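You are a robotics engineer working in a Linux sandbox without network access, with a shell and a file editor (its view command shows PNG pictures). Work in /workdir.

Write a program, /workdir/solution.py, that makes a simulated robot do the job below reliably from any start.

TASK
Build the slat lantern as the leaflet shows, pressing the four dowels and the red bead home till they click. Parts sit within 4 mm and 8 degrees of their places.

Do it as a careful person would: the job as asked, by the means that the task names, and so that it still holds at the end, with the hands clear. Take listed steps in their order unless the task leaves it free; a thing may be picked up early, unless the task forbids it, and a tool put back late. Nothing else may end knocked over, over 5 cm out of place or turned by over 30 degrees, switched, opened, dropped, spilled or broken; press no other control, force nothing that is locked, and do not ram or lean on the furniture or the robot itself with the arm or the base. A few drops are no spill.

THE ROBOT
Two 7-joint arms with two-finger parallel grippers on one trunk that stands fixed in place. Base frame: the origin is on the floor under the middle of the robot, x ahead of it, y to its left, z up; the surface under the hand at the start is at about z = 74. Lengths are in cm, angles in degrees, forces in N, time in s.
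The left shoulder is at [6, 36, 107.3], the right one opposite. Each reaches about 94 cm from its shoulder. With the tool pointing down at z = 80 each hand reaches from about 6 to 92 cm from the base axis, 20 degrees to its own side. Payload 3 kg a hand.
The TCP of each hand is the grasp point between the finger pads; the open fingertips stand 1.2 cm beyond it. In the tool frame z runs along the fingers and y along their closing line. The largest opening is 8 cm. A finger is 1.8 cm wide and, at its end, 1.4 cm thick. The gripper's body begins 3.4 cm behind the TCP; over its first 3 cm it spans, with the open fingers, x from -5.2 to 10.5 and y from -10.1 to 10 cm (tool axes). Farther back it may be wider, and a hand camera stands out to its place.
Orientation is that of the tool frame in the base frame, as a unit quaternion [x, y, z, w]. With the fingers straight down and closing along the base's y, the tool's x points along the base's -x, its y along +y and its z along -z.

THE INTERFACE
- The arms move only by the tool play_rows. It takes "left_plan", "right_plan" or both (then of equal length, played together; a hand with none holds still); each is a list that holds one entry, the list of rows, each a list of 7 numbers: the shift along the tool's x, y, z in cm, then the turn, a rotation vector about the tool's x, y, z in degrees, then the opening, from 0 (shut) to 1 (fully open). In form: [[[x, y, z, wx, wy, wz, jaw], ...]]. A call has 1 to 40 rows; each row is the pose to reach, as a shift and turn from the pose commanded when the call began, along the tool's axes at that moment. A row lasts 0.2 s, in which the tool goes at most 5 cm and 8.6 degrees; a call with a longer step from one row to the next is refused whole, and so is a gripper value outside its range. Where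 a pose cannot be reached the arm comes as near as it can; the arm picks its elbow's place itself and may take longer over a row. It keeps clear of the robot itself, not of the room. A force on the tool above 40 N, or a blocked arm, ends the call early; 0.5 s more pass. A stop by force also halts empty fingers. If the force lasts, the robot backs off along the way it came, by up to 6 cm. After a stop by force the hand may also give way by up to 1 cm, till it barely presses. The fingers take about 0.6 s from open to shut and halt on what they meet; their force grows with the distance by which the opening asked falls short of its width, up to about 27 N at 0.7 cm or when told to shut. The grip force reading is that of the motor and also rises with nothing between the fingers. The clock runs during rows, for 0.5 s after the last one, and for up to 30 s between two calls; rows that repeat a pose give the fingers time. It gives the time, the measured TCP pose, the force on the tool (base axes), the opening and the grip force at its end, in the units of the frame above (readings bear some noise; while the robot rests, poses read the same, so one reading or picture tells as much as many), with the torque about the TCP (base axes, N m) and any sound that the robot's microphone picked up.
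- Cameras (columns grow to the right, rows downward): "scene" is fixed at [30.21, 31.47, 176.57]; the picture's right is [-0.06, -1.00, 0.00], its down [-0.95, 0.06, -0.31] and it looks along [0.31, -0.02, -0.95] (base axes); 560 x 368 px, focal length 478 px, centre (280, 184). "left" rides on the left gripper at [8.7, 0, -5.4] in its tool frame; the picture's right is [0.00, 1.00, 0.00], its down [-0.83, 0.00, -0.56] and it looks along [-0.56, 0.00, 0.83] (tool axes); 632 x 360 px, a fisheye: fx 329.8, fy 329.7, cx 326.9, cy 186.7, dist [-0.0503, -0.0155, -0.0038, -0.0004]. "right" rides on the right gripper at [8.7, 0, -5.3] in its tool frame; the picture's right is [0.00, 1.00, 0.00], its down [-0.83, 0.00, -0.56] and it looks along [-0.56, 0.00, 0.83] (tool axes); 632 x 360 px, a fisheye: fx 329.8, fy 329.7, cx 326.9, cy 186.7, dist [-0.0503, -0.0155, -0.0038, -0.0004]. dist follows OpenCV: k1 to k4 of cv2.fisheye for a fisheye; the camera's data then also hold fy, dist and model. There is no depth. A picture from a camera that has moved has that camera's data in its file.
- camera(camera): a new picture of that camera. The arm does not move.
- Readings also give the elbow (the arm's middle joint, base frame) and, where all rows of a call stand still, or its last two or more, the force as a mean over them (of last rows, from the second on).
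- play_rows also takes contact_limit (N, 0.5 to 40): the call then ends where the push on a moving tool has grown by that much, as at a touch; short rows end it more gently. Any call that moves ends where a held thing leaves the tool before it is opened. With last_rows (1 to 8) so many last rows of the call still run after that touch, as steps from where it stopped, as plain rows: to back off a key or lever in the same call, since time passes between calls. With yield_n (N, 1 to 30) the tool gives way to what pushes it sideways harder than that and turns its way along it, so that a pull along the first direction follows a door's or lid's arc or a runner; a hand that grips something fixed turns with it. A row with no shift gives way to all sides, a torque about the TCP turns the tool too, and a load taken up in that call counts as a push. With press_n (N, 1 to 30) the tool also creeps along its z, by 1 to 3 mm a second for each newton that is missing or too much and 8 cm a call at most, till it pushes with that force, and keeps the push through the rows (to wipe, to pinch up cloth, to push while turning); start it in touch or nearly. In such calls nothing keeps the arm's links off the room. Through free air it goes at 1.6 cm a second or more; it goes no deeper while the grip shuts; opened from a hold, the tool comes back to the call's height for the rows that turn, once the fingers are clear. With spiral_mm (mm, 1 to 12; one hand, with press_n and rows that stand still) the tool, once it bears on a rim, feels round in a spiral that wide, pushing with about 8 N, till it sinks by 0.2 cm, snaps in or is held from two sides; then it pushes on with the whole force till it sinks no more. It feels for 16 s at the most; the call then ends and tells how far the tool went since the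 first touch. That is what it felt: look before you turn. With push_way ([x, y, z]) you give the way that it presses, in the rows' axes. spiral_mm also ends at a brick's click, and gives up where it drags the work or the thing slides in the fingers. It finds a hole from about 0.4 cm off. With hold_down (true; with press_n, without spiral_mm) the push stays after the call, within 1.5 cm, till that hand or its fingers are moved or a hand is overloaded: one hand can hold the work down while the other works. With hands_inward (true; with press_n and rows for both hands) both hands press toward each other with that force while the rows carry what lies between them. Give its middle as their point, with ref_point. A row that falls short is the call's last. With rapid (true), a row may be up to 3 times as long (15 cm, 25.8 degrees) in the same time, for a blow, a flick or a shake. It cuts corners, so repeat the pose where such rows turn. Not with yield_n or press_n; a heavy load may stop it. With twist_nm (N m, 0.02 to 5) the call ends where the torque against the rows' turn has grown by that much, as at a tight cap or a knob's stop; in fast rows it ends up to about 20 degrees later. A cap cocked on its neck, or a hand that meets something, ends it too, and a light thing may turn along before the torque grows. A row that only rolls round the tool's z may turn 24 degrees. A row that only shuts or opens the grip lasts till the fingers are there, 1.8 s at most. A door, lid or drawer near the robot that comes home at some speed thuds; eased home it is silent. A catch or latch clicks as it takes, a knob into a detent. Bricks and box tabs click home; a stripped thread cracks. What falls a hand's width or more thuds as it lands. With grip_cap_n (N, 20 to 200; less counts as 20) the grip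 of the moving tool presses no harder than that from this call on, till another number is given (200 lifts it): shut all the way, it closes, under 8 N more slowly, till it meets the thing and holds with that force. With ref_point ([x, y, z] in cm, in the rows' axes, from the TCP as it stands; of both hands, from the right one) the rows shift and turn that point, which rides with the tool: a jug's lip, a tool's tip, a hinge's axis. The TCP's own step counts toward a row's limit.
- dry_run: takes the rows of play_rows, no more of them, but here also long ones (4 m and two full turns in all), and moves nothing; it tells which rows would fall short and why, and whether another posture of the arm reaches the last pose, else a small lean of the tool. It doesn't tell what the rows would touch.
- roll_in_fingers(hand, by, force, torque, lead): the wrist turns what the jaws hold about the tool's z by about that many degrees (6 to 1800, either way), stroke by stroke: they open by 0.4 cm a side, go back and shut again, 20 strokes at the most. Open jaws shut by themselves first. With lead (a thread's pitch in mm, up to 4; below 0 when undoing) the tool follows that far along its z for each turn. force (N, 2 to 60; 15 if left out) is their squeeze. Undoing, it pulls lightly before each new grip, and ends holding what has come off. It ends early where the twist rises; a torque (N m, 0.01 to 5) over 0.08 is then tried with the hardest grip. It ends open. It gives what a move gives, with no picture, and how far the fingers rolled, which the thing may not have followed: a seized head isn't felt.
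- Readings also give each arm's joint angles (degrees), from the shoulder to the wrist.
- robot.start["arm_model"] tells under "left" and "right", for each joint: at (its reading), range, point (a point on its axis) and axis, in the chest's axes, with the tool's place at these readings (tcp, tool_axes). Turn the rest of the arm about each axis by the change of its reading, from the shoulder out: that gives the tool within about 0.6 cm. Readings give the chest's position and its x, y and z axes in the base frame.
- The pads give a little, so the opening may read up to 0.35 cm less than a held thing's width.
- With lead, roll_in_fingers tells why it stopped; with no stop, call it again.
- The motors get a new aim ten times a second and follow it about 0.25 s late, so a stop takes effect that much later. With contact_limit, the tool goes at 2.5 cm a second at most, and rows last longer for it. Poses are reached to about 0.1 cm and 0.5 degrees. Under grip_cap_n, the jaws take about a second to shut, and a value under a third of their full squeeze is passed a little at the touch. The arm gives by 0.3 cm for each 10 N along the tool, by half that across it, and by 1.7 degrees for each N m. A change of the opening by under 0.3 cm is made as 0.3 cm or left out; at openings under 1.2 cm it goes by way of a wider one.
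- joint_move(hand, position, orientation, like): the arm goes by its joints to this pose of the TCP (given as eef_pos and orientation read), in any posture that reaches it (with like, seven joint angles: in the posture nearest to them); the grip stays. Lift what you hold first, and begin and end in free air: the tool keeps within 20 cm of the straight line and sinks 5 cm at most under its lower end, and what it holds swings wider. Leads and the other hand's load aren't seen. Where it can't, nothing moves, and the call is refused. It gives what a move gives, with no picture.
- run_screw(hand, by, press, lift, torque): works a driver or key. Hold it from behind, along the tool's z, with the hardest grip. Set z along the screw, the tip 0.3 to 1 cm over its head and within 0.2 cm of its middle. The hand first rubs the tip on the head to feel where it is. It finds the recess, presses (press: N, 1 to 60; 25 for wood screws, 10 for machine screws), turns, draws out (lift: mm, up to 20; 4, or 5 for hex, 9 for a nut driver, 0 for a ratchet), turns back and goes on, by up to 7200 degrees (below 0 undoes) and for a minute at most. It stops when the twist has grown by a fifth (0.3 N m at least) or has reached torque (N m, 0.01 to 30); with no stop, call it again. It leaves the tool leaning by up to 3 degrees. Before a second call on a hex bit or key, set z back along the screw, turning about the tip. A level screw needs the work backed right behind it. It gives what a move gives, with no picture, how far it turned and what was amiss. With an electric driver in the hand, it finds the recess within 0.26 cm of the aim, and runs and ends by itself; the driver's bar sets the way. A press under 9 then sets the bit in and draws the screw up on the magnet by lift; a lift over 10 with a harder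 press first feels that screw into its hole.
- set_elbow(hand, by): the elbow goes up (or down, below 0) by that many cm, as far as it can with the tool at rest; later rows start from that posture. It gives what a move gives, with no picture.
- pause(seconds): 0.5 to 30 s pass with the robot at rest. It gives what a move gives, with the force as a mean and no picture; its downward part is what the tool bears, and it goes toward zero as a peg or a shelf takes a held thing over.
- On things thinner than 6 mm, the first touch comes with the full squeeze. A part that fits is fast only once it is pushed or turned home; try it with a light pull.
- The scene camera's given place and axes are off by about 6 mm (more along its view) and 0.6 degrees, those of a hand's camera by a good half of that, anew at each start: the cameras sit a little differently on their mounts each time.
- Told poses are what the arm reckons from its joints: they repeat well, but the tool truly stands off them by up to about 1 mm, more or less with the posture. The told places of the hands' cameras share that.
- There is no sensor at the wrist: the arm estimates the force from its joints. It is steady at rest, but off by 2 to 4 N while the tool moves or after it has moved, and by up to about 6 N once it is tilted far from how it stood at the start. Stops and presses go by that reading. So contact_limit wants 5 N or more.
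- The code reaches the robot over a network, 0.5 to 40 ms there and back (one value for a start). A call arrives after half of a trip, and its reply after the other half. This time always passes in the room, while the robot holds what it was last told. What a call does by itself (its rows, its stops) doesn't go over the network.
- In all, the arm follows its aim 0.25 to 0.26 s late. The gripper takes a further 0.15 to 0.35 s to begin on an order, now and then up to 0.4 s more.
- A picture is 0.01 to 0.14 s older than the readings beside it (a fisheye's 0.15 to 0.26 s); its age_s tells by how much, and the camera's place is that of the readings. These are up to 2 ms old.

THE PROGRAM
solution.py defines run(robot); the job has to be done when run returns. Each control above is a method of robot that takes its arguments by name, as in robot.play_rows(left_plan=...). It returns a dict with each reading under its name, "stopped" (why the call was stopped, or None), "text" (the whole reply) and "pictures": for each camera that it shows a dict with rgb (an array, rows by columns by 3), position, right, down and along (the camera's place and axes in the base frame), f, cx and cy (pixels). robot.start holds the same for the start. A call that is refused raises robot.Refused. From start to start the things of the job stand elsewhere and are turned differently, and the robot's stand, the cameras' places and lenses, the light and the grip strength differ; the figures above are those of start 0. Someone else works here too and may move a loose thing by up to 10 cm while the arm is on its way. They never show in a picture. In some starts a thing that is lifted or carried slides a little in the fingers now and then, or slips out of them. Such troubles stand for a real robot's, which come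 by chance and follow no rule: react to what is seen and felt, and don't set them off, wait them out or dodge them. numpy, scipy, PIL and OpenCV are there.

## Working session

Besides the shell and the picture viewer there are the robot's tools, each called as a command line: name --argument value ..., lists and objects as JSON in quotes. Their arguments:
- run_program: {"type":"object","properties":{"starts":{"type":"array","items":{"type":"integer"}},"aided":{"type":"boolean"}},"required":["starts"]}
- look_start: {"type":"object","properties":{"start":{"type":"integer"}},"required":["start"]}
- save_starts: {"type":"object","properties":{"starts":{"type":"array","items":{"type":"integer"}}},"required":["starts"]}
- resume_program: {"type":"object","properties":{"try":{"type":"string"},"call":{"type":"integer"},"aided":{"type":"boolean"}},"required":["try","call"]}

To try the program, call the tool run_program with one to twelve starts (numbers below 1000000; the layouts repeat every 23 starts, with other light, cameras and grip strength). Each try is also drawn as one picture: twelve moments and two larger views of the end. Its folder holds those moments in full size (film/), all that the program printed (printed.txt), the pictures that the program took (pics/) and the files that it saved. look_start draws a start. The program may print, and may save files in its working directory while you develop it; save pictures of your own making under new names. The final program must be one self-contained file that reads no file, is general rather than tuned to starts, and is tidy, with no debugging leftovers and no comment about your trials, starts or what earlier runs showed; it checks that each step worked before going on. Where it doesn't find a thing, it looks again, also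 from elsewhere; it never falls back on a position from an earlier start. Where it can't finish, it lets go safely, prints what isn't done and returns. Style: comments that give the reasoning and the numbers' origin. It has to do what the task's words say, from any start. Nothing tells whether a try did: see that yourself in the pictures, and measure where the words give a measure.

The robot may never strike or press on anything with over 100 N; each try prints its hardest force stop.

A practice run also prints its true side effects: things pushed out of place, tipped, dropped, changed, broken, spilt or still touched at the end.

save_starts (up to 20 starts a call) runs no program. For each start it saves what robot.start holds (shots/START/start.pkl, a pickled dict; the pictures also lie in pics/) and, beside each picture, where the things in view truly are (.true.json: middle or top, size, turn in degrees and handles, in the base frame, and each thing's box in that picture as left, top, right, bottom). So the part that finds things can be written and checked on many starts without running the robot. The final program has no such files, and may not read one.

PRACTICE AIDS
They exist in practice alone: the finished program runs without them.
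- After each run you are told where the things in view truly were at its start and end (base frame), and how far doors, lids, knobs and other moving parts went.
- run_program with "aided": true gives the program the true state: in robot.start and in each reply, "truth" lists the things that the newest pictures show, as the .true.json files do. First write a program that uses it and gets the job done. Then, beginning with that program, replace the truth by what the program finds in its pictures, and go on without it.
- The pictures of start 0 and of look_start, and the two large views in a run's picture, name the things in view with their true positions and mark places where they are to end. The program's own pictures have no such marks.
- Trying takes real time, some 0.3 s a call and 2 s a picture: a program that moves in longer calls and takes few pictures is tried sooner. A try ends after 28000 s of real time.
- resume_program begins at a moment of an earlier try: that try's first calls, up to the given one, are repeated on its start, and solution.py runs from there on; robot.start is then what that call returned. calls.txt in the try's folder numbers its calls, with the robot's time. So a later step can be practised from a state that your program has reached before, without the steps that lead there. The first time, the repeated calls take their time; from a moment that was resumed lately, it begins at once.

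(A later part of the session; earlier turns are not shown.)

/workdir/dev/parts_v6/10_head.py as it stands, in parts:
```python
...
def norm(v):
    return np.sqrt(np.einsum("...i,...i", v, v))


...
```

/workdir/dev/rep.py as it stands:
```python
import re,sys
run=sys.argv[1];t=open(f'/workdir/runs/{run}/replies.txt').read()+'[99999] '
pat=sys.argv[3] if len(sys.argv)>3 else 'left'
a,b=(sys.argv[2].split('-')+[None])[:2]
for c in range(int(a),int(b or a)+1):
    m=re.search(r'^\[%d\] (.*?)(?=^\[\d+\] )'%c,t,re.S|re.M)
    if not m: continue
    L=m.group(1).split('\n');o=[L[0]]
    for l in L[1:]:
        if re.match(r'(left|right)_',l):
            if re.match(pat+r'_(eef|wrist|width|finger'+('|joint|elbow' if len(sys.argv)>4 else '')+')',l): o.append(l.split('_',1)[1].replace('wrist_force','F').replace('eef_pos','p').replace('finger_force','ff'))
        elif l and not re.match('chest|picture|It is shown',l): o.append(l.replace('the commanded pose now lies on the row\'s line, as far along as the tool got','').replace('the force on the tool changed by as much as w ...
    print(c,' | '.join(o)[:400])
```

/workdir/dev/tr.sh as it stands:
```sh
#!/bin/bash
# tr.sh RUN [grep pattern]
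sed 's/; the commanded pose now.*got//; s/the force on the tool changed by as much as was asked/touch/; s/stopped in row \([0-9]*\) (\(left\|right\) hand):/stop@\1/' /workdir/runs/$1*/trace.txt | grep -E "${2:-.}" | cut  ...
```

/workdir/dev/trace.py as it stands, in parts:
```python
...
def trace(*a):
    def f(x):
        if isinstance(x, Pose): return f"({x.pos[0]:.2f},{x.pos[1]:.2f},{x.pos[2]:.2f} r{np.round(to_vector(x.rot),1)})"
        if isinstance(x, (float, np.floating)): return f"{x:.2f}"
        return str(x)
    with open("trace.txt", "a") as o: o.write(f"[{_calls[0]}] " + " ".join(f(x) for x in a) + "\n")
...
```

View /workdir/runs/025_start114/film.png

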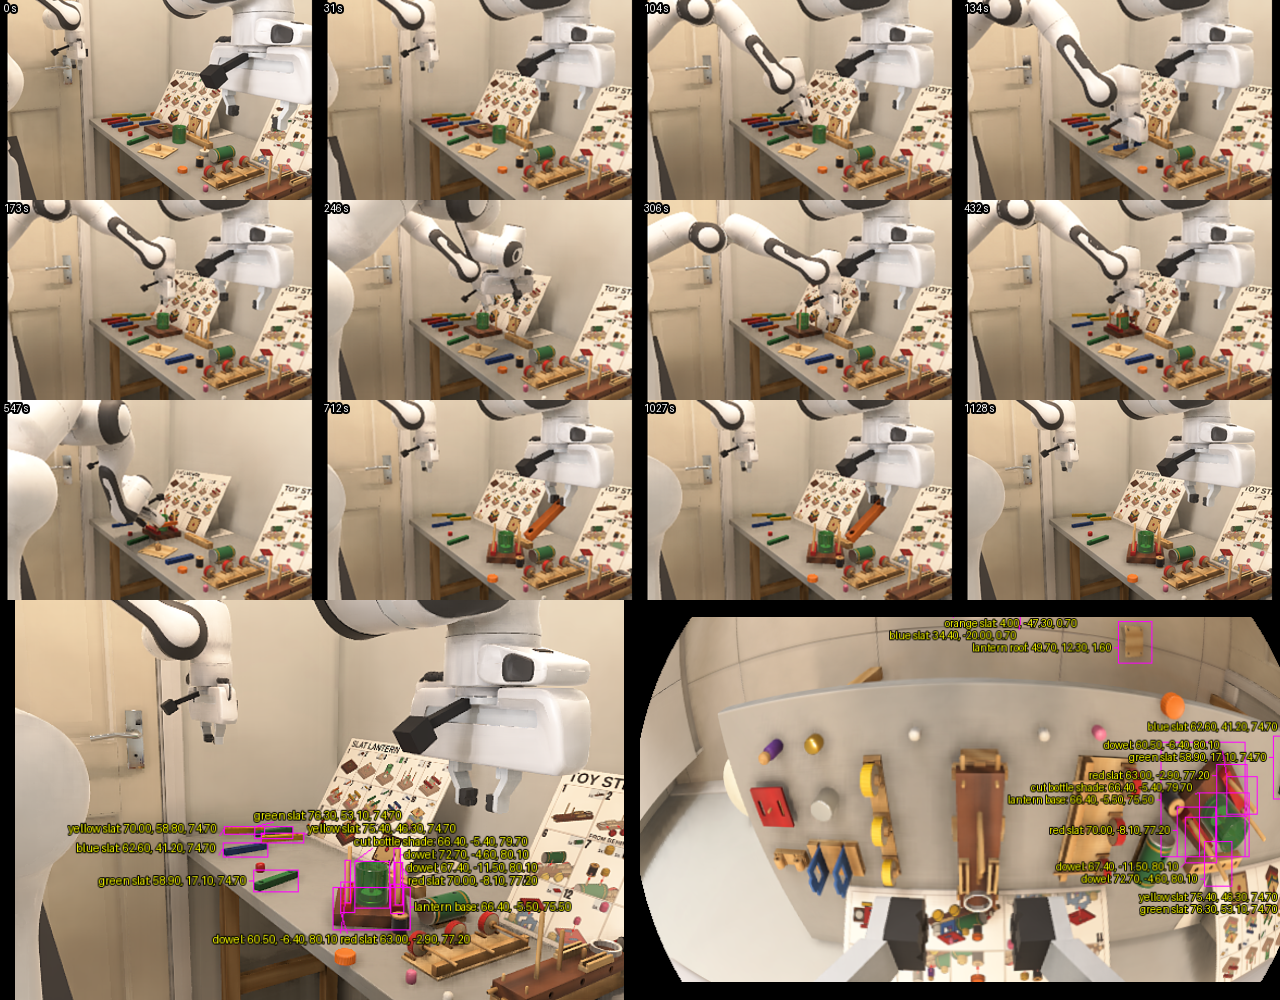

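```bash
cd /workdir && dev/tr.sh 025_start114 '^\[(21[0-9]|22[0-9]|24[89]|25[0-8])\]' 230 | grep -v 'refit\|travel\|posture' ; dev/tr.sh 025_start114 '^\[(22[0-3]|249|254)\].*refit' 150 | grep -i orange;  python3 dev/rep.py 025_start114 223-227 left | cut -c1-330
```

```text
[210] lifted None 1.74 [0.6 0.1 0.3]
[212] lantern 0.78 [-0.01  0.03  0.  ] 0.47 
[212] load orange slat 1.00 (0.04,0.05,-0.03 r[-0.3 -0.3 -0.2])
[212] aim [ 0.02 -0.01  0.09] [0.45 0.06 0.71] [10.6 39.7  5.3 88.9 -4.  52.  18.8]
[214] lower None [ 0.05 -0.02  0.01] [ 0.2 -1.4 -0.4] 1.74
[215] lantern 0.81 [-0.03 -0.02  0.  ] -0.18 
[215] load orange slat 0.96 (-0.06,-0.05,-0.02 r[ 0.1  0.4 -0. ])
[215] in (0.06,0.07,5.09 r[0.4 0.5 1.4]) 0.62
[218] lantern 0.77 [-0.03  0.    0.  ] -0.12 
[218] sits orange slat 0.87 [-0.   -0.01 -0.08] (-4.31,0.00,3.82 r[ -0.   -0.  -90.4]) top [-4.31  0.    5.32]
[218] ===== orange slat : shift orange slat left [90.5  53.93 74.  ] 20 -4.70 4.79 (61.00,31.60,74.00 r[0. 0. 0.])
[224] down None [-0.03 -0.01 -0.04] [ 2.  -0.4  0.9] [-12.5  66.4   1.1  66.4   8.4  26.8 -35.9]
[225] gripped orange slat 0.00 [-0.7 -1.9 -1.3] (-2.47,-0.75,4.48 r[-51.4 -91.8 -91.8])
[227] TROUBLE the fingers missed the orange slat
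[249] gone orange slat [90.39 54.04 74.  ]
[249] sits orange slat 0.06 [ 0.   -0.38 -0.02] (3.92,0.00,3.88 r[ 0.   0.  89.5]) top [3.92 0.   5.38]
[249] anyhow orange slat [(0.75, array([93.57, 52.55, 74.75]), 0, True), (0.82, array([74.01, 17.69, 78.65]), 1, False), (0.82, array([74.  , 17.69, 78.63]), 80, False), (0.74, array([74.05, 17.71, 78.55]), 80, False)]
[249] missing orange slat (74.01,17.70,77.90 r[ 0.5 -0.1  0.5]) 0.53
[249] ===== orange slat : shift orange slat right [74.01 17.7  77.9 ] -44 -4.70 3.30 (61.00,31.60,74.00 r[0. 0. 0.])
[255] down None [ 0.03 -0.01 -0.05] [ 0.5 -0.2  2.3] [ 41.8  64.1   0.9  66.5 -68.   31.4 -83.8]
[256] gripped orange slat 1.74 [ 0.7 -0.5  1.3] (2.40,-0.00,4.70 r[-167.1    0.   -67. ])
[257] lifted None 1.74 [ 0.3 -2.  -0.4]
[258] TROUBLE there is no free way for the right hand
[258] TROUBLE too there is no free way for the right hand
[223] refit orange slat 1.00 [-0.11  0.11  0.  ] 0.23
[249] refit orange slat 0.17 [-0.18 -0.62  0.  ] -12.31
[254] refit orange slat 0.86 [ 0.04 -0.07  0.07] -0.22
223 camera {'camera': 'left'} | taken
224 play_rows {'contact_limit': 10.0} | time_s: 454.2 | p: [85.85, 52.26, 76.06] | F: [2.0, -0.4, 0.9] | width: 4.73 | ff: 0.0 | left joints allow a turn about the tool's z of: [200.0, -170.0]
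225 play_rows {'grip_cap_n': 200} | time_s: 456.1 | p: [85.94, 52.24, 76.13] | F: [-0.7, -1.9, -1.3] | width: 0.0 | ff: 28.2 | left joints allow a turn about the tool's z of: [200.0, -170.0]
226 play_rows {} | time_s: 457.6 | p: [85.94, 52.24, 76.13] | F: [-0.7, -1.8, -1.3] | width: 4.81 | ff: 0.0 | left joints allow a turn about the tool's z of: [200.0, -170.0]
227 play_rows {} | time_s: 459.5 | p: [83.51, 52.26, 82.18] | F: [1.0, -1.6, -1.1] | width: 4.81 | ff: 0.0 | left joints allow a turn about the tool's z of: [200.0, -180.0]
```

```bash
cd /workdir && python3 - <<'E'
import cv2,numpy as np
ims=[cv2.imread('/workdir/runs/025_start114/'+n) for n in('s0223_over_orange_slat.jpg','s0249_found_orange_slat.jpg')]
ims=[cv2.resize(i,(int(i.shape[1]*360/i.shape[0]),360)) for i in ims]
cv2.imwrite('/workdir/v/a.png',np.hstack(ims))
E
```

```text
(no output)
```

View /workdir/v/a.png

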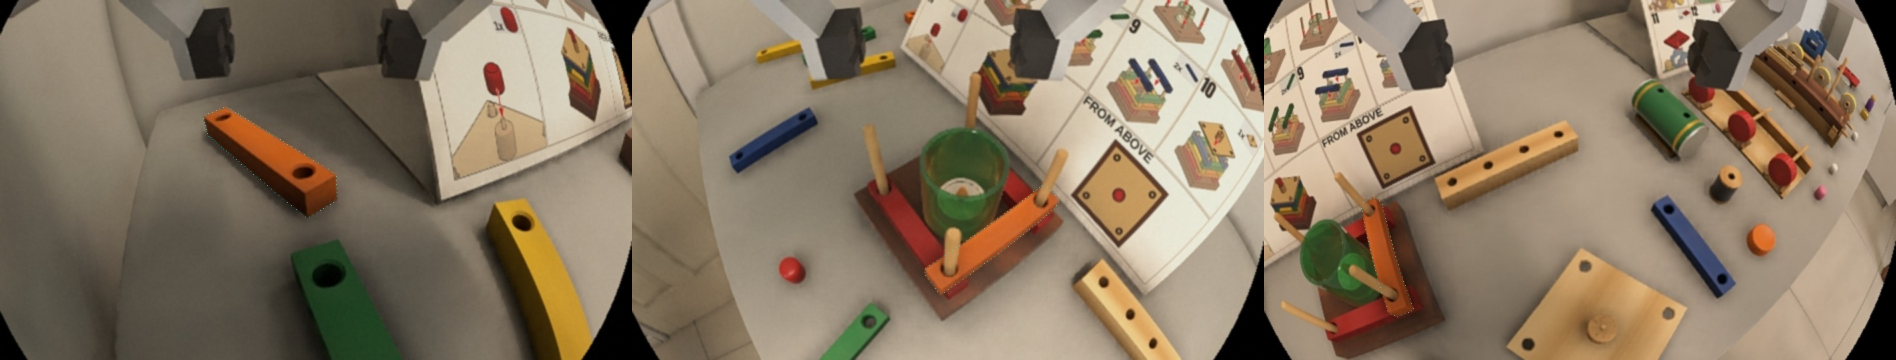

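```bash
cd /workdir && for r in 110 111; do echo "#### $r"; dev/tr.sh 025_start$r '=====|TROUBLE|gone|missing|gripped|load|lifted|anyhow' 210 | sed -n '4,24p'; done
```

```text
#### 110
[35] load tea light 1.00 (0.07,0.01,-0.02 r[ 0.1 -1.6  0. ])
[40] ===== shade : shift blue slat left [75.44 26.75 74.  ] 0 0 3.30 (65.60,2.20,74.00 r[0. 0. 0.])
[46] gripped blue slat 1.74 [ 0.   0.3 -0.6] (-0.00,0.00,1.48 r[ -0.  179.8  -0. ])
[47] lifted None 1.74 [ 1.1 -0.5 -1.1]
[49] load blue slat 1.00 (0.02,0.00,-0.27 r[-0.1 -0.  -0.1])
[54] ===== shade : build shade left [60.63 14.32 74.  ] 0 0 7.30 (0.00,0.00,2.40 r[  -0.   -0. -105.])
[59] gripped shade 5.83 [1.9 0.2 0.7] (-0.11,-0.00,5.43 r[ -0.  179.8   0. ])
[60] lifted None 5.83 [ 2.  -1.  -0.7]
[62] load shade 0.34 (-1.99,0.07,0.23 r[-5.4 38.5  0. ])
[64] load shade 0.21 (-4.19,-0.07,-0.93 r[ 3.8 33.8  0. ])
[64] TROUBLE the shade isn't seen as it should sit in the fingers
[69] TROUBLE too the left hand was stopped on its way (stop@18 touch)
[93] gone blue slat [60.8  20.75 74.  ]
[93] anyhow blue slat [(0.93, array([60.53, 22.2 , 74.75]), 0, True), (0.93, array([60.53, 22.2 , 74.75]), 0, True), (0.93, array([60.53, 22.2 , 74.75]), 0, True), (0.63, array([60.51, 22.07, 74.94]), 59, False
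[93] missing blue slat (60.53,22.20,74.00 r[  -0.    0. -179.]) 0.00
[95] load shade 0.31 (-1.30,-0.05,-0.17 r[ 4.4  2.7 -0. ])
[97] load shade 0.33 (-2.36,-0.08,-0.24 r[ 0.1 23.9 -0. ])
[98] TROUBLE there is no free way for the left hand
[98] TROUBLE too there is no room to put the shade down
[120] TROUBLE the shade can't be put in as it is held
[120] TROUBLE too there is no room to put the shade down
#### 111
[36] load tea light 1.00 (0.22,-0.03,-0.11 r[ 0.2 -1.6  0. ])
[41] ===== tea light : build tea light left [62.26 15.99 74.  ] 0 0 5.26 (0.00,0.00,2.40 r[  -0.   -0. -120.])
[49] gripped tea light 3.53 [ 0.3  0.2 -1.6] (0.01,-0.00,1.97 r[ -0.  179.9   0. ])
[50] lifted None 3.53 [ 0.7  0.9 -2.1]
[52] load tea light 0.97 (0.10,0.18,-0.11 r[-0.2 -0.4 -0. ])
[57] ===== shade : shift orange slat left [73.57 32.48 74.  ] 0 0 3.30 (54.90,31.00,74.00 r[ -0.  -0. -90.])
[62] TROUBLE the orange slat isn't where it was
[84] anyhow orange slat [(0.83, array([76.41, 33.55, 74.75]), 0, True), (0.83, array([76.41, 33.55, 74.75]), 0, True), (0.83, array([76.41, 33.55, 74.75]), 0, True), (0.85, array([76.37, 33.48, 74.9 ]), 90, Tru
[84] missing orange slat (76.33,34.23,74.90 r[90.   2.4  2.4]) 90.00
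[84] ===== shade : shift orange slat left [76.33 34.23 74.9 ] 0 0 2.30 (54.15,31.00,74.90 r[69.3 69.3 69.3])
[91] gripped orange slat 1.73 [ 0.   0.2 -2.4] (-0.01,0.00,-0.34 r[  -0.6    0.  -180. ])
[92] lifted None 1.73 [ 1.1 -1.  -0.5]
[92] TROUBLE there is no room to put the orange slat down
[92] TROUBLE too there is no room to put the orange slat down
[115] TROUBLE there is no room to put the orange slat down
[115] TROUBLE too there is no room to put the orange slat down
[137] TROUBLE there is no room to put the orange slat down
[137] TROUBLE too there is no room to put the orange slat down
[160] TROUBLE there is no room to put the orange slat down
[160] TROUBLE too there is no room to put the orange slat down
[183] TROUBLE there is no room to put the orange slat down
```

```bash
cd /workdir && ls runs/025_start110/s00*.jpg runs/025_start111/s00[5-9]*.jpg | xargs -n1 basename | tr '\n' ' '; python3 dev/rep.py 025_start110 59-69 left | cut -c1-250; python3 - <<'E'
import cv2,numpy as np,glob
def g(r,p): 
    i=cv2.imread(sorted(glob.glob(f'/workdir/runs/025_start{r}/{p}'))[0]);return cv2.resize(i[:,:948],(632,360))
cv2.imwrite('/workdir/v/a.png',np.vstack([np.hstack([g(110,'s0062*'),g(110,'s0064*')]),np.hstack([g(111,'s0084_found*'),g(111,'s008[89]_over*')])]))
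E
```

```text
s0030_over_tea_light.jpg s0035_aim_tea_light.jpg s0040_sits_tea_light.jpg s0044_over_blue_slat.jpg s0049_put_blue_slat.jpg s0057_over_shade.jpg s0062_aim_shade.jpg s0064_noload.jpg s0093_found_blue_slat.jpg s0095_aim_shade.jpg s0097_aim_shade.jpg s0052_aim_tea_light.jpg s0057_sits_tea_light.jpg s0062_over_orange_slat.jpg s0084_found_orange_slat.jpg s0089_over_orange_slat.jpg 59 play_rows {'grip_cap_n': 20} | time_s: 145.5 | p: [60.55, 14.37, 79.42] | F: [1.9, 0.2, 0.7] | width: 5.83 | ff: 18.0 | left joints allow a turn about the tool's z of: [250.0, -150.0]
60 play_rows {} | time_s: 146.4 | p: [60.54, 14.36, 80.42] | F: [2.0, -1.0, -0.7] | width: 5.83 | ff: 17.1 | left joints allow a turn about the tool's z of: [240.0, -150.0]
61 play_rows {} | time_s: 151.9 | p: [74.47, 15.54, 86.99] | F: [-1.2, 0.0, 2.6] | width: 5.8 | ff: 17.3 | left joints allow a turn about the tool's z of: [230.0, -140.0]
62 camera {'camera': 'left'} | taken
63 play_rows {} | time_s: 155.1 | p: [72.7, 15.35, 86.7] | F: [-0.1, -5.0, -1.0] | width: 5.77 | ff: 16.8 | left joints allow a turn about the tool's z of: [290.0, -180.0]
64 camera {'camera': 'left'} | taken
65 play_rows {} | time_s: 158.2 | p: [72.75, 15.26, 89.67] | F: [-0.6, -4.7, -1.0] | width: 5.77 | ff: 17.1 | left joints allow a turn about the tool's z of: [280.0, -170.0]
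66 joint_move {'hand': 'left', 'position': [59.595409047217295, 15.86519313362965, 89.7], 'like': [15.406292654503977, 18.190711977682117, 5.2096518209437725, 122.39697914908915, -2.5200527609598504, 39.503828083244095, -52.656920532604374], 'orienta
67 joint_move {'hand': 'left', 'position': [59.595409047217295, 15.86519313362965, 89.7], 'like': [36.095538440790214, 18.819979415444173, -15.668650224590868, 122.30455553176228, 7.858690929701188, 39.7877374774106, -59.785413454539494], 'orientatio
68 play_rows {} | time_s: 163.9 | p: [59.55, 15.91, 89.72] | F: [0.1, -1.4, 0.5] | width: 5.77 | ff: 16.7 | left joints allow a turn about the tool's z of: [80.0, -240.0]
69 play_rows {'contact_limit': 10.0} | time_s: 167.9 | p: [59.67, 15.74, 82.45] | F: [0.3, -2.5, -1.5] | width: 5.8 | ff: 17.1 | left joints allow a turn about the tool's z of: [70.0, -250.0] | stopped in row 18 (left hand): touch; 
```

View /workdir/v/a.png

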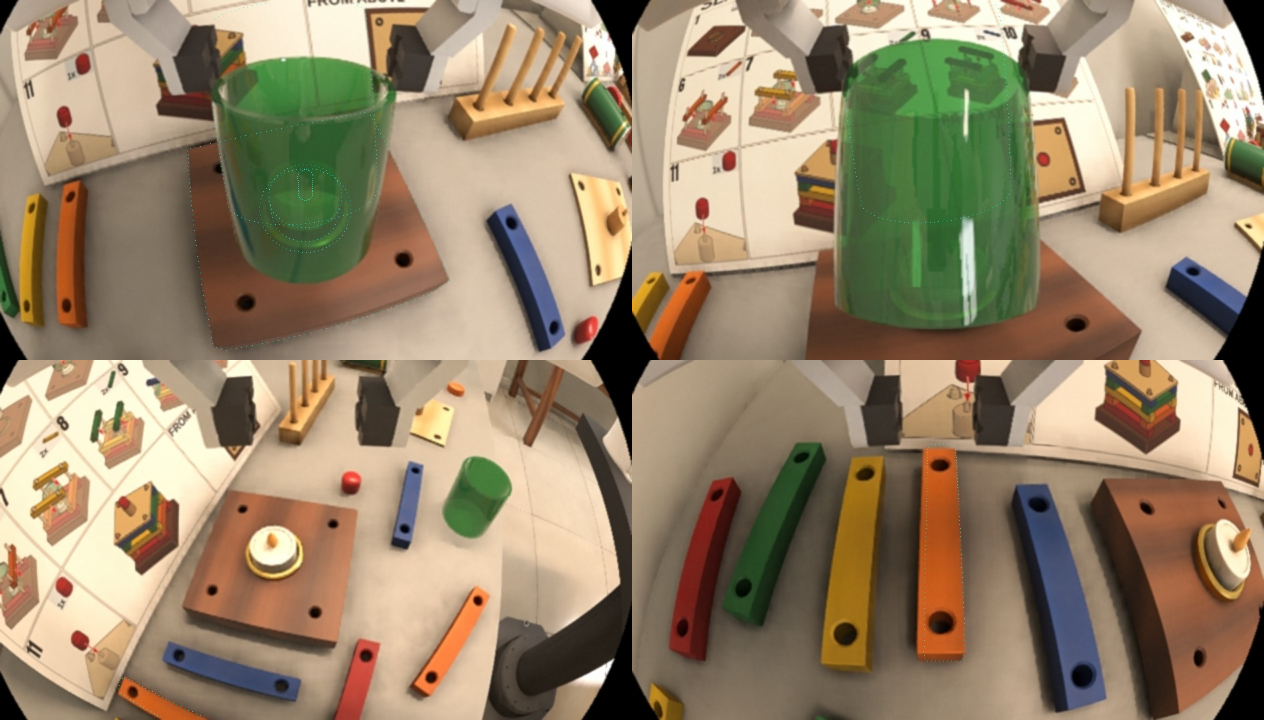

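```bash
cd /workdir && python3 - <<'E'
import re,glob,numpy as np
for f in sorted(glob.glob('runs/02[235]_*/trace.txt')):
    for l in open(f):
        m=re.match(r'\[(\d+)\] load (.*) ([\d.]+) \((.*) r\[(.*)\]\)',l)
        if m:
            p=np.array(m.group(4).split(','),float);r=np.array(m.group(5).split(),float)
            if np.linalg.norm(p)>0.55 or np.linalg.norm(r)>5 or float(m.group(3))<0.5: print(f[5:-10],l.strip())
E
for r in 92 96 113; do echo "#### $r"; dev/tr.sh 025_start$r '=====|TROUBLE|gone|missing|gripped (tea|roof|bead)|anyhow' 190 | grep -B2 -A3 -m3 TROUBLE; done
```

```text
022_start47 [429] load blue slat 0.90 (-0.12,0.19,-1.04 r[0.  2.6 0.1])
022_start49 [332] load blue slat 0.96 (-0.03,0.12,-1.00 r[-0.2  0.3  0.1])
022_start49 [338] load blue slat 0.97 (0.23,0.01,-0.01 r[ 0.1 -7.7  0.1])
022_start49 [344] load blue slat 0.97 (0.20,0.04,0.02 r[ 0.  -7.7  0. ])
022_start49 [385] load blue slat 0.98 (0.19,-0.16,0.06 r[ 0.1 -6.8 -0.2])
022_start49 [402] load blue slat 0.99 (0.11,-0.00,0.08 r[ 0.1 -9.2  0.1])
022_start49 [408] load blue slat 1.00 (0.13,-0.00,-0.01 r[ 0.1 -8.4 -0.1])
022_start49 [418] load blue slat 0.97 (0.17,-0.01,0.04 r[-0.  -8.6 -0.1])
022_start49 [470] load blue slat 0.97 (-0.15,0.00,0.05 r[0.2 9.2 0.1])
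022_start49 [476] load blue slat 0.99 (-0.17,0.03,0.05 r[-0.1  8.  -0.1])
022_start49 [486] load blue slat 0.99 (-0.13,0.01,0.09 r[ 0.   8.7 -0. ])
022_start49 [495] load blue slat 0.87 (-0.12,0.00,0.06 r[0.1 5.8 0. ])
022_start54 [303] load yellow slat 0.95 (-0.68,0.16,-0.09 r[-0.1 -0.2 -0.3])
022_start63 [386] load bead 0.00 (0.00,0.00,0.00 r[0. 0. 0.])
022_start63 [412] load bead 1.00 (0.03,0.01,0.56 r[ 0.  0. -0.])
023_start54 [154] load dowel 0.85 (1.92,-0.40,-1.06 r[ -2.6 -10.9  -0. ])
023_start54 [157] load dowel 0.89 (0.02,0.02,-0.64 r[ 0.1 -0.3 -0. ])
023_start54 [268] load dowel 0.00 (0.00,0.00,0.00 r[0. 0. 0.])
023_start57 [194] load dowel 0.85 (0.49,-0.02,-0.46 r[-0.2 -3.2 -0. ])
023_start57 [197] load dowel 0.86 (0.85,-0.00,-1.39 r[-0.1 -4.2 -0. ])
023_start63 [171] load dowel 0.79 (0.25,-0.03,-0.85 r[-0.1 -2.7 -0. ])
023_start63 [174] load dowel 0.79 (-0.01,-0.00,-1.12 r[-0.1  0.2  0. ])
023_start63 [379] load orange slat 0.43 (0.09,-0.18,-0.07 r[ 0.  -1.4 -0.2])
023_start63 [443] load yellow slat 0.93 (-0.15,-0.03,-0.07 r[ 0.   7.5 -0.2])
025_start105 [413] load roof 0.67 (0.01,0.27,-0.54 r[-0.9  5.1 -2.1])
025_start110 [62] load shade 0.34 (-1.99,0.07,0.23 r[-5.4 38.5  0. ])
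025_start110 [64] load shade 0.21 (-4.19,-0.07,-0.93 r[ 3.8 33.8  0. ])
025_start110 [95] load shade 0.31 (-1.30,-0.05,-0.17 r[ 4.4  2.7 -0. ])
025_start110 [97] load shade 0.33 (-2.36,-0.08,-0.24 r[ 0.1 23.9 -0. ])
025_start96 [320] load green slat 0.91 (-0.01,0.04,-0.92 r[ 0.2  0.3 -0.1])
#### 92
[25] ===== tea light : shift dowel left [79.61  5.42 74.4 ] 4 0 2.30 (62.50,21.30,74.00 r[  0.   0. -15.])
[31] TROUBLE the dowel has slipped out of the fingers
[55] ===== tea light : shift dowel left [79.53  5.58 74.4 ] 4 0 2.30 (62.50,21.30,74.00 r[  0.   0. -15.])
[68] ===== tea light : shift dowel left [79.52  1.57 74.4 ] 12 0 2.30 (61.00,18.30,74.00 r[ 0.  0. -0.])
[81] ===== tea light : shift dowel left [79.53 -2.43 74.4 ] 12 0 2.30 (64.00,18.30,74.00 r[  0.   0. -15.])
[94] ===== tea light : shift tea light right [88.04 -1.67 74.  ] -44 4 5.26 (59.50,4.80,74.00 r[  0.   0. -45.])
[103] gripped tea light 0.00 [-0.8  0.9  2.7] (-2.10,0.00,2.99 r[  0. 136.  -0.])
[105] TROUBLE the fingers missed the tea light
[128] gone tea light [88.23 -2.03 74.  ]
[128] anyhow tea light [(1.04, array([93.33, -8.85, 75.75]), 0, True), (1.05, array([93.33, -8.85, 75.75]), 0, True)]
[128] missing tea light (93.33,-8.85,74.00 r[0.  0.  1.4]) 0.00
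[128] TROUBLE there is no way to get at the tea light
[151] TROUBLE there is no way to get at the tea light
[173] TROUBLE there is no way to get at the tea light
[196] TROUBLE there is no way to get at the tea light
#### 96
[374] ===== roof : shift roof right [ 92.1  -18.04  74.  ] -44 0 3.90 (62.40,2.40,74.00 r[  0.   0. 180.])
[384] gripped roof 2.18 [ 2.3 -1.2  0.1] (-1.45,0.00,1.93 r[-114.2   90.7  -46.2])
[387] TROUBLE the right hand was stopped on its way (stop@10 the held thing left the tool; the commanded pose is now the measured one)
[410] anyhow roof []
[410] missing roof None None
[410] TROUBLE no roof is to be found
[432] anyhow roof []
[432] missing roof None None
[432] TROUBLE no roof is to be found
[454] anyhow roof []
[454] missing roof None None
[454] TROUBLE no roof is to be found
#### 113
[300] ===== green slat : build green slat left [61.93 37.91 74.  ] 0 0 3.30 (-4.30,0.00,6.90 r[ -0.  -0. -90.])
[316] ===== green slat : shift green slat left [87.8  42.78 74.  ] 4 4 3.30 (62.40,-0.90,74.00 r[  0.   0. 180.])
[321] TROUBLE the green slat isn't where it was
[343] anyhow roof []
[343] missing roof None None
[343] anyhow green slat [(0.74, array([91.91, 41.39, 74.75]), 0, True)]
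[343] missing green slat (91.91,41.39,74.00 r[  0.    0.  174.9]) 0.00
[343] TROUBLE there is no way to get at the green slat
[366] anyhow roof []
[366] missing roof None None
[366] TROUBLE there is no way to get at the green slat
[388] anyhow roof []
[388] missing roof None None
[388] TROUBLE there is no way to get at the green slat
```

```bash
cd /workdir && dev/tr.sh 025_start92 '^\[(2[6-9]|3[01]|9[5-9]|10[0-5])\]' 200 | cut -c1-200; python3 dev/rep.py 025_start92 29-31 left | cut -c1-200; python3 dev/rep.py 025_start92 101-104 right | cut -c1-200; dev/tr.sh 025_start96 'roof|bead' 170 | grep -v 'anyhow roof \[\]\|None None\|TROUBLE no'| tail -22; ls runs/025_start92/s0*.jpg runs/025_start96/s0[3-6]*{roof,bead}*.jpg | xargs -n1 basename | tr '\n' ' '
```

```text
[27] travel left 2 None [79.06  5.56 89.74] [16.6 55.7 10.2 59.7 -9.4 61.4  3.8] [ 35.    25.8  118.39]
[28] refit rack 0.75 [-0.09  0.16  0.  ] -0.13
[29] down None [0.05 0.01 0.07] [-1.1  1.1  0.9] [17.1 62.6  9.5 56.7 -9.7 57.5  3.6]
[30] gripped dowel 0.78 [-1.   0.4  1.3] (0.61,-0.00,8.91 r[  -0.  -176.1   -0. ])
[31] lifted stop@4 the held thing left the tool; the commanded pose is now the measured one 0.00 [ 0.5  0.4 -1.1]
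[31] TROUBLE the dowel has slipped out of the fingers
[100] travel right 2 None [83.01 -2.46 82.22] [  27.3   62.6   -9.7   71.5  -46.     5.5 -117.5] [ 34.9  -22.69 114.6 ]
[101] refit tea light 1.00 [ 0.19 -0.35  0.  ] 0.00
[102] down None [-0.01  0.    0.02] [-0.9  0.8  2.7] [  21.1   82.4    0.5   42.   -39.2   15.7 -132.3]
[103] gripped tea light 0.00 [-0.8  0.9  2.7] (-2.10,0.00,2.99 r[  0. 136.  -0.])
[105] TROUBLE the fingers missed the tea light
29 play_rows {'contact_limit': 10.0} | time_s: 88.2 | p: [79.55, 5.6, 83.33] | F: [-1.1, 1.1, 0.9] | width: 2.32 | ff: 0.2 | left joints allow a turn about the tool's z of: [220.0, -130.0]
30 play_rows {'grip_cap_n': 200} | time_s: 89.8 | p: [79.55, 5.6, 83.34] | F: [-1.0, 0.4, 1.3] | width: 0.78 | ff: 41.7 | left joints allow a turn about the tool's z of: [220.0, -130.0]
31 play_rows {} | time_s: 91.3 | p: [79.5, 5.59, 86.07] | F: [0.5, 0.4, -1.1] | width: 0.0 | ff: 30.4 | left joints allow a turn about the tool's z of: [220.0, -130.0] | stopped in row 4 (left hand): 
101 camera {'camera': 'right'} | taken
102 play_rows {'contact_limit': 10.0} | time_s: 259.4 | p: [87.68, -2.16, 77.61] | F: [-0.9, 0.8, 2.7] | width: 5.31 | ff: 0.0 | right joints allow a turn about the tool's z of: [290.0, -80.0]
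103 play_rows {'grip_cap_n': 200} | time_s: 261.2 | p: [87.67, -2.17, 77.59] | F: [-0.8, 0.9, 2.7] | width: 0.0 | ff: 32.4 | right joints allow a turn about the tool's z of: [290.0, -80.0]
104 play_rows {} | time_s: 262.7 | p: [87.67, -2.17, 77.59] | F: [-0.8, 0.9, 2.7] | width: 5.31 | ff: 0.1 | right joints allow a turn about the tool's z of: [290.0, -80.0]
[545] missing roof (77.20,0.87,76.15 r[ -1.2 -19.5   7.3]) 19.49
[545] ===== roof : build roof left [77.2   0.87 76.15] 36 0 3.90 (0.00,0.00,9.90 r[  0.   0. 180.])
[550] refit roof 0.68 [-0.05  0.14 -0.  ] 0.09
[552] gripped roof 2.16 [-2.4 -1.4  2. ] (0.88,0.00,2.61 r[ -10.3 -163.     1.5])
[555] load roof 0.76 (-0.01,0.12,-0.03 r[-0.6  0.9  0. ])
[558] load roof 0.68 (-0.02,0.01,0.06 r[-0.4 -0.1 -0. ])
[561] sits roof 0.61 [-0.01 -0.03  0.05] (-0.00,0.02,9.95 r[  0.3   0.2 180. ]) top [ 0.01  0.03 13.55]
[561] ===== bead : build bead left [58.92 38.33 74.  ] 0 0 3.50 (0.00,0.00,12.50 r[  0.   0. 165.])
[566] refit bead 0.97 [-0.08  0.07  0.  ] 0.00
[568] gripped bead 0.00 [-0.3 -1.3  0.2] (-0.00,-0.00,1.60 r[ -0. 180.   0.])
[570] TROUBLE the fingers missed the bead
[592] refit bead 0.00 [0. 0. 0.] 0.00
[592] gone bead [58.85 38.39 74.  ]
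[592] sits bead 0.00 [0. 0. 0.] (0.00,0.00,12.50 r[0. 0. 0.]) top [ 0.   0.  14.6]
[592] anyhow bead [(1.07, array([67.22, 34.33, 75.05]), 0, True), (1.07, array([67.22, 34.33, 75.05]), 0, True), (0.89, array([67.23, 34.32, 75.  ]), 90, True), (0.91, ar
[592] missing bead (67.22,34.33,74.00 r[0. 0. 0.]) 0.00
[592] ===== bead : build bead left [67.22 34.33 74.  ] 0 0 3.50 (0.00,0.00,12.50 r[  0.   0. 165.])
[597] refit bead 1.00 [-0.03  0.1   0.  ] 0.00
[599] gripped bead 2.00 [-1.  -2.3  1.6] (-0.01,0.00,1.62 r[  0. 180.  -0.])
[603] sits roof 0.86 [0.02 0.   0.  ] (-0.02,0.02,9.95 r[  0.2   0.  179.9]) top [-0.01  0.02 13.55]
[603] load bead 0.71 (-0.02,0.13,-0.00 r[0. 0. 0.])
[614] sits bead 0.97 [ 0.09 -0.03  0.  ] (-0.09,0.02,12.50 r[  0.   0. 165.]) top [-0.09  0.02 14.6 ]
s0028_over_dowel.jpg s0058_over_dowel.jpg s0063_put_dowel.jpg s0071_over_dowel.jpg s0076_put_dowel.jpg s0084_over_dowel.jpg s0089_put_dowel.jpg s0101_over_tea_light.jpg s0128_found_tea_light.jpg s0128_sits_tea_light.jpg s0382_over_roof.jpg s0410_sits_roof.jpg s0432_sits_roof.jpg s0454_sits_roof.jpg s0477_sits_roof.jpg s0500_sits_roof.jpg s0523_sits_roof.jpg s0545_found_roof.jpg s0545_sits_roof.jpg s0550_over_roof.jpg s0555_aim_roof.jpg s0558_aim_roof.jpg s0561_sits_roof.jpg s0566_over_bead.jpg s0592_found_bead.jpg s0592_sits_bead.jpg s0597_over_bead.jpg s0603_aim_bead.jpg s0603_sits_roof.jpg s0614_sits_bead.jpg 
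```

```bash
cd /workdir && cat dev/parts/30_vision.py | sed -n 1,260p
```

```text
# ---------------------------------------------------------------------------------------------
# Pictures
# ---------------------------------------------------------------------------------------------
# Hue (degrees) and saturation of each material once the table has been balanced to grey. The
# ranges are wide enough for shaded sides and for highlights, where the red channel clips.
COLOURS = {"red": ((-20, 10), (0.42, 2)), "orange": ((12, 37), (0.59, 2)),
           "yellow": ((38, 70), (0.54, 2)), "green": ((105, 165), (0.28, 2)),
           "glass": ((90, 165), (0.17, 2)), "blue": ((205, 250), (0.24, 2)),
           "brown": ((7, 28), (0.22, 0.66)), "wood": ((25, 100), (0.13, 0.64)),
           "dull": ((-999, 999), (-1, 0.25))}


class Camera:
    """What is learnt about a hand's camera: its mount's error and its colour cast."""

    def __init__(self, grey=None):
        self.mount = np.zeros(6)  # a shift and a turn, in the camera's own axes
        self.grey = grey


def sample(image, pixels):
    """The image's values at pixels of any shape (..., 2); zero outside."""
    flat = np.asarray(pixels, np.float32).reshape(-1, 2)
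    padded = np.vstack([flat, np.zeros((-len(flat) % 512, 2), np.float32)]).reshape(-1, 512, 2)
    values = cv2.remap(image, padded, None, cv2.INTER_LINEAR).reshape(-1, *image.shape[2:])
    return values[:len(flat)].reshape(*np.shape(pixels)[:-1], *image.shape[2:])


class View:
    """A picture of a hand's fisheye camera. hands are the grippers, which may hide things."""

    def __init__(self, picture, camera, hands=()):
        self.camera, self.hands = camera, list(hands)
        self.rgb = cv2.GaussianBlur(picture["rgb"].astype(np.float32), (0, 0), 0.6)
        axes = np.array([picture["right"], picture["down"], picture["along"]], float).T
        self.told = Pose(picture["position"], Rotation.from_matrix(axes).as_matrix())
        self.focal = np.array([picture["f"], picture["fy"]])
        self.centre = np.array([picture["cx"], picture["cy"]])
        self.lens = np.array(picture["dist"], float)
        self.maps = {}
        if camera.grey is None:
            camera.grey = self.table_colour()

    @property
    def pose(self):
        mount = self.camera.mount
        return self.told @ Pose(mount[:3], from_vector(mount[3:]))

    def detach(self):
        """Gives the view a camera of its own, whose mount may be fitted to this one picture."""
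        self.told, self.camera = self.pose, Camera(self.camera.grey)
        return self

    def project(self, points):
        """The pixels of points, by OpenCV's fisheye model; far outside for those behind."""
        own = self.pose.inward(points)
        off = norm(own[..., :2]) + 1e-9
        angle = np.arctan2(off, own[..., 2])
        bent = np.where(angle < 1.3, angle * np.polyval([*self.lens[::-1], 1], angle ** 2), 9.0)
        return self.centre + self.focal * own[..., :2] * (bent / off)[..., None]

    def shows(self, points, things=(), border=3):
        """Which points lie in the picture (within the lens' bright circle) and are not hidden."""
        pixels, eye = self.project(points), self.pose.pos
        size = np.array(self.rgb.shape[1::-1])
        seen = ((pixels > border) & (pixels < size - 1 - border)).all(-1)
        seen &= norm((pixels - self.centre) / self.focal) < 0.93
        for thing in [*self.hands, *things]:
            if seen.any():
                seen[seen] = ~thing.hides(eye, points[seen])
        return seen

    def table_colour(self):
        """The colour of the table, which fills most of a picture taken from high above it."""
        spots = np.mgrid[-14:15, -20:21, 0:1].reshape(3, -1).T.astype(float)
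        ahead = self.told.rot[:, 2]
        spots += self.told.pos + ahead * (TABLE - self.told.pos[2]) / ahead[2]
        colours = sample(self.rgb, self.project(spots[self.shows(spots)]))
        bright = colours.max(1)
        colours = colours[(colours.min(1) > 0.64 * bright) & (bright < 250) & (bright > 60)]
        return np.median(colours / colours[:, 1:2], 0).astype(np.float32)

    def colour(self, name):
        """How well each pixel has a colour, from 0 to 1. White, black and the glass's tint go by contrast."""
        if "hsv" not in self.maps:
            self.maps["hsv"] = cv2.cvtColor(self.rgb / self.camera.grey / 255, cv2.COLOR_RGB2HSV)
        if name not in self.maps:
            hue, strength, value = cv2.split(self.maps["hsv"])
            if name == "white":
                self.maps[name] = 4 * np.log(self.rgb[..., 1:].mean(-1) + 10)
            elif name == "black":
                self.maps[name] = -np.log(self.rgb.mean(-1) + 10)
            elif name == "tint":
                self.maps[name] = 3.5 * np.log((self.rgb[..., 1] + 10) / (self.rgb[..., 0] + 10))
            else:
                (h0, h1), (s0, s1) = COLOURS[name]
                hue = np.where(hue > 300, hue - 360, hue)
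                self.maps[name] = (np.clip(np.minimum(hue - h0, h1 - hue) / 4 + 0.5, 0, 1)
                                   * np.clip(np.minimum(strength - s0, s1 - strength) / 0.08 + 0.5, 0, 1)
                                   * np.clip(value / 0.04 - 0.5, 0, 1)).astype(np.float32)
        return self.maps[name]


# ---------------------------------------------------------------------------------------------
# Fitting a model to the edges in pictures
# ---------------------------------------------------------------------------------------------
def outline(solid, pose, view, spacing=5.0):
    """Points on a solid's outline, in its own frame, and the outline's outward normals in the picture."""
    eye = pose.inward(view.pose.pos)
    rays = unit(solid.corners - eye)
    ahead = unit(rays.mean(0))
    across = unit(cross(ahead, np.eye(3)[np.argmin(np.abs(ahead))]))
    flat = rays @ np.array([across, cross(ahead, across)]).T / np.maximum(rays @ ahead, 0.02)[:, None]
    ring = solid.corners[cv2.convexHull((flat * 1000).astype(np.float32), returnPoints=False)[:, 0]]
    ring = np.vstack([ring, ring[:1]])
    rays = unit(ring - eye)
    run = np.r_[0, np.cumsum(norm(np.diff(rays, axis=0)))] * view.focal[0]
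    count = int(np.clip(run[-1] / spacing, 40, 160))
    marks = (np.arange(count) + 0.5) * run[-1] / count
    points, before, after = (np.stack([np.interp(marks + d, run, ring[:, i]) for i in range(3)], 1)
                             for d in (0, -1.5, 1.5))
    here, back, forth = (view.project(pose.outward(p)) for p in (points, before, after))
    along = unit(forth - back)
    normals = np.stack([along[:, 1], -along[:, 0]], 1)
    inward = view.project(pose.outward(points + 0.01 * ((solid.low + solid.high) / 2 - points))) - here
    normals *= -np.sign((normals * inward).sum(1))[:, None]
    straight = (unit(forth - here) * unit(here - back)).sum(1) > 0.9  # corners are blurred away
    return points[straight], normals[straight]


class Edges:
    """Where a thing's outline is found in one view, within reach (cm) of where it is expected."""

    def __init__(self, thing, view, reach, others=()):
        self.thing, self.view = thing, view
        solids = [s for s in thing.solids if s.colour]
        if thing.kind == "light":  # while it is upright, only its top stands out from the table
            solids = solids[-1:] if thing.pose.tilt < 20 else solids[:1]
        found = [self.search(s, reach, others) for s in solids]
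        self.expected = sum(f[0] for f in found)
        self.points, self.normals, self.pixels = (np.vstack([f[i] for f in found]) for i in (1, 2, 3))

    def search(self, solid, reach, others):
        view, pose = self.view, self.thing.pose
        points, normals = outline(solid, pose, view)
        own = [s for s in self.thing.solids if s is not solid and s.low[2] >= solid.high[2] - 1e-6]
        hiding = [t for t in others if t is not self.thing and (self.thing.kind, t.kind) != ("hole", "base")]
        seen = view.shows(pose.outward(points), hiding + ([Thing("rest", pose, own)] if own else []))
        points, normals = points[seen], normals[seen]
        if len(points) == 0:
            return 0, points, normals, normals
        places = pose.outward(points)
        pixels = view.project(places)
        span = np.clip(reach * view.focal[0] / norm(places - view.pose.pos), 2.0, 40.0)
        steps = np.arange(-np.ceil(span.max()) - 4, np.ceil(span.max()) + 4.1, 0.5)
        lines = pixels[:, None] + steps[:, None] * normals[:, None]
        # First the step from the thing's colour to another one, the nearest of equal ones.
        step = np.r_[np.ones(5), np.zeros(3), -np.ones(5)] / 5
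        fall = ndimage.correlate1d(sample(view.colour(solid.colour), lines), step, axis=1, mode="nearest")
        fall *= fall >= ndimage.maximum_filter1d(fall, 7, axis=1)
        near = np.abs(steps) / span[:, None]
        best = np.argmax(np.where(near <= 1, np.minimum(fall, 1) * (1 - 0.35 * near), -1), 1)
        rows = np.arange(len(points))
        good = fall[rows, best] > 0.35
        # Then, to a fraction of a pixel, the steepest change of the picture itself next to it.
        side = np.stack([normals[:, 1], -normals[:, 0]], 1)[:, None]
        rgb = sum(sample(view.rgb, lines + k * side) for k in (-1, 0, 1))
        slope = norm(ndimage.gaussian_filter1d(rgb, 1.3, axis=1, order=1))
        peak = np.argmax(np.where(np.abs(steps - steps[best][:, None]) <= 2.0, slope, -1), 1)
        a, b, c = (slope[rows, peak + k] for k in (-1, 0, 1))
        good &= (b >= a) & (b >= c)
        offset = steps[peak] + 0.25 * np.clip((a - c) / np.minimum(a - 2 * b + c, -1e-6), -1, 1)
        pixels = pixels + offset[:, None] * normals
        return len(points), points[good], normals[good], pixels[good]

    def errors(self):
        """How far, in pixels, the model's outline lies outside the edges found."""
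        model = self.view.project(self.thing.pose.outward(self.points))
        return ((model - self.pixels) * self.normals).sum(1)


# How far a pose may be off, for its shifts and its turns about the thing's own axes (0: fixed).
ON_TABLE = (3, 3, 0, 0, 0, 30)
ASKEW = (0.3, 0.3, 0.3, 4, 4, 4)
MOUNT = (0.3, 0.3, 0.5, 0.35, 0.35, 0.35)  # the given errors of a camera's mount


def adjust(edges, freedom, cameras=(), start=None):
    """Moves things (and cameras' mounts) so that the models' outlines lie on the edges.

    freedom gives for each thing how far it may be off the pose in start. Edges count as good to
    half a pixel, and those far off count little.
    """
    things = list(freedom)
    start = start or {t: t.pose for t in things}
    scales = np.array([freedom[t] for t in things] + [MOUNT] * len(cameras), float).reshape(-1, 6)
    free = scales > 0
    now = np.zeros(scales.shape)
    for i, thing in enumerate(things):
        pivot = Pose(thing.centre)
        change = (start[thing] @ pivot).inverse() @ thing.pose @ pivot
        now[i] = np.r_[change.pos, to_vector(change.rot)]
    for i, camera in enumerate(cameras):
        now[len(things) + i] = camera.mount

    def errors(x):
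        now[free] = x * scales[free]
        for thing, row in zip(things, now):
            thing.pose = (start[thing] @ Pose(thing.centre + row[:3], from_vector(row[3:]))
                          @ Pose(-thing.centre))
        for camera, row in zip(cameras, now[len(things):]):
            camera.mount = row.copy()
        return np.concatenate([e.errors() for e in edges]) / 0.5

    x = now[free] / scales[free]
    for _ in range(3):  # Gauss-Newton steps, each with its weights found by iteration
        off, step = errors(x), np.zeros(len(x))
        slopes = np.array([errors(x + d) - off for d in 0.001 * np.eye(len(x))]) / 0.001
        for _ in range(12):
            # Edges count fully up to the typical error, so that a model that is far off is drawn in.
            left = off + step @ slopes
            soft = max(1.5, np.percentile(np.abs(left), 60)) if len(left) else 1.5
            weighted = slopes / (1 + (left / soft) ** 2)
            step = np.linalg.solve(weighted @ slopes.T + np.eye(len(x)), -weighted @ off - x)
        x = x + step
        if np.abs(step @ slopes).max(initial=0) < 1:
            break
    errors(x)


FOUND = 0.45  # a true fit gives an agreement of 0.7 and more


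def enough(thing):
    """The agreement from which a thing counts as found. The glass's edges are faint, and much of a
    dowel is seen against other wood."""
    return 0.3 if thing.kind in ("shade", "dowel") else FOUND


def agreement(edges):
    """The share of the expected outline that was found within 1.5 pixels (or 0.6 mm, close up)."""
    hits = 0
    for e in edges:
        near = e.view.focal[0] * 0.06 / norm(e.thing.pose.outward(e.points) - e.view.pose.pos)
        hits += (np.abs(e.errors()) < np.maximum(near, 1.5)).sum()
    return hits / max(sum(e.expected for e in edges), 12)


def fit(thing, views, freedom, others=(), reaches=(0.8, 0.4, 0.2), riders=(), cameras=()):
    """Fits a thing, with what rides on it, to views, searching ever closer; gives the agreement."""
    def edges(reach):
        return [Edges(t, view, reach, others) for t in (thing, *riders) for view in views]

    start = {thing: thing.pose}
    for reach in reaches:
        found = edges(reach)
        if sum(len(e.points) for e in found) < 8:
            return 0.0
        adjust(found, {thing: freedom}, cameras, start)
    return agreement(edges(0.2))
```

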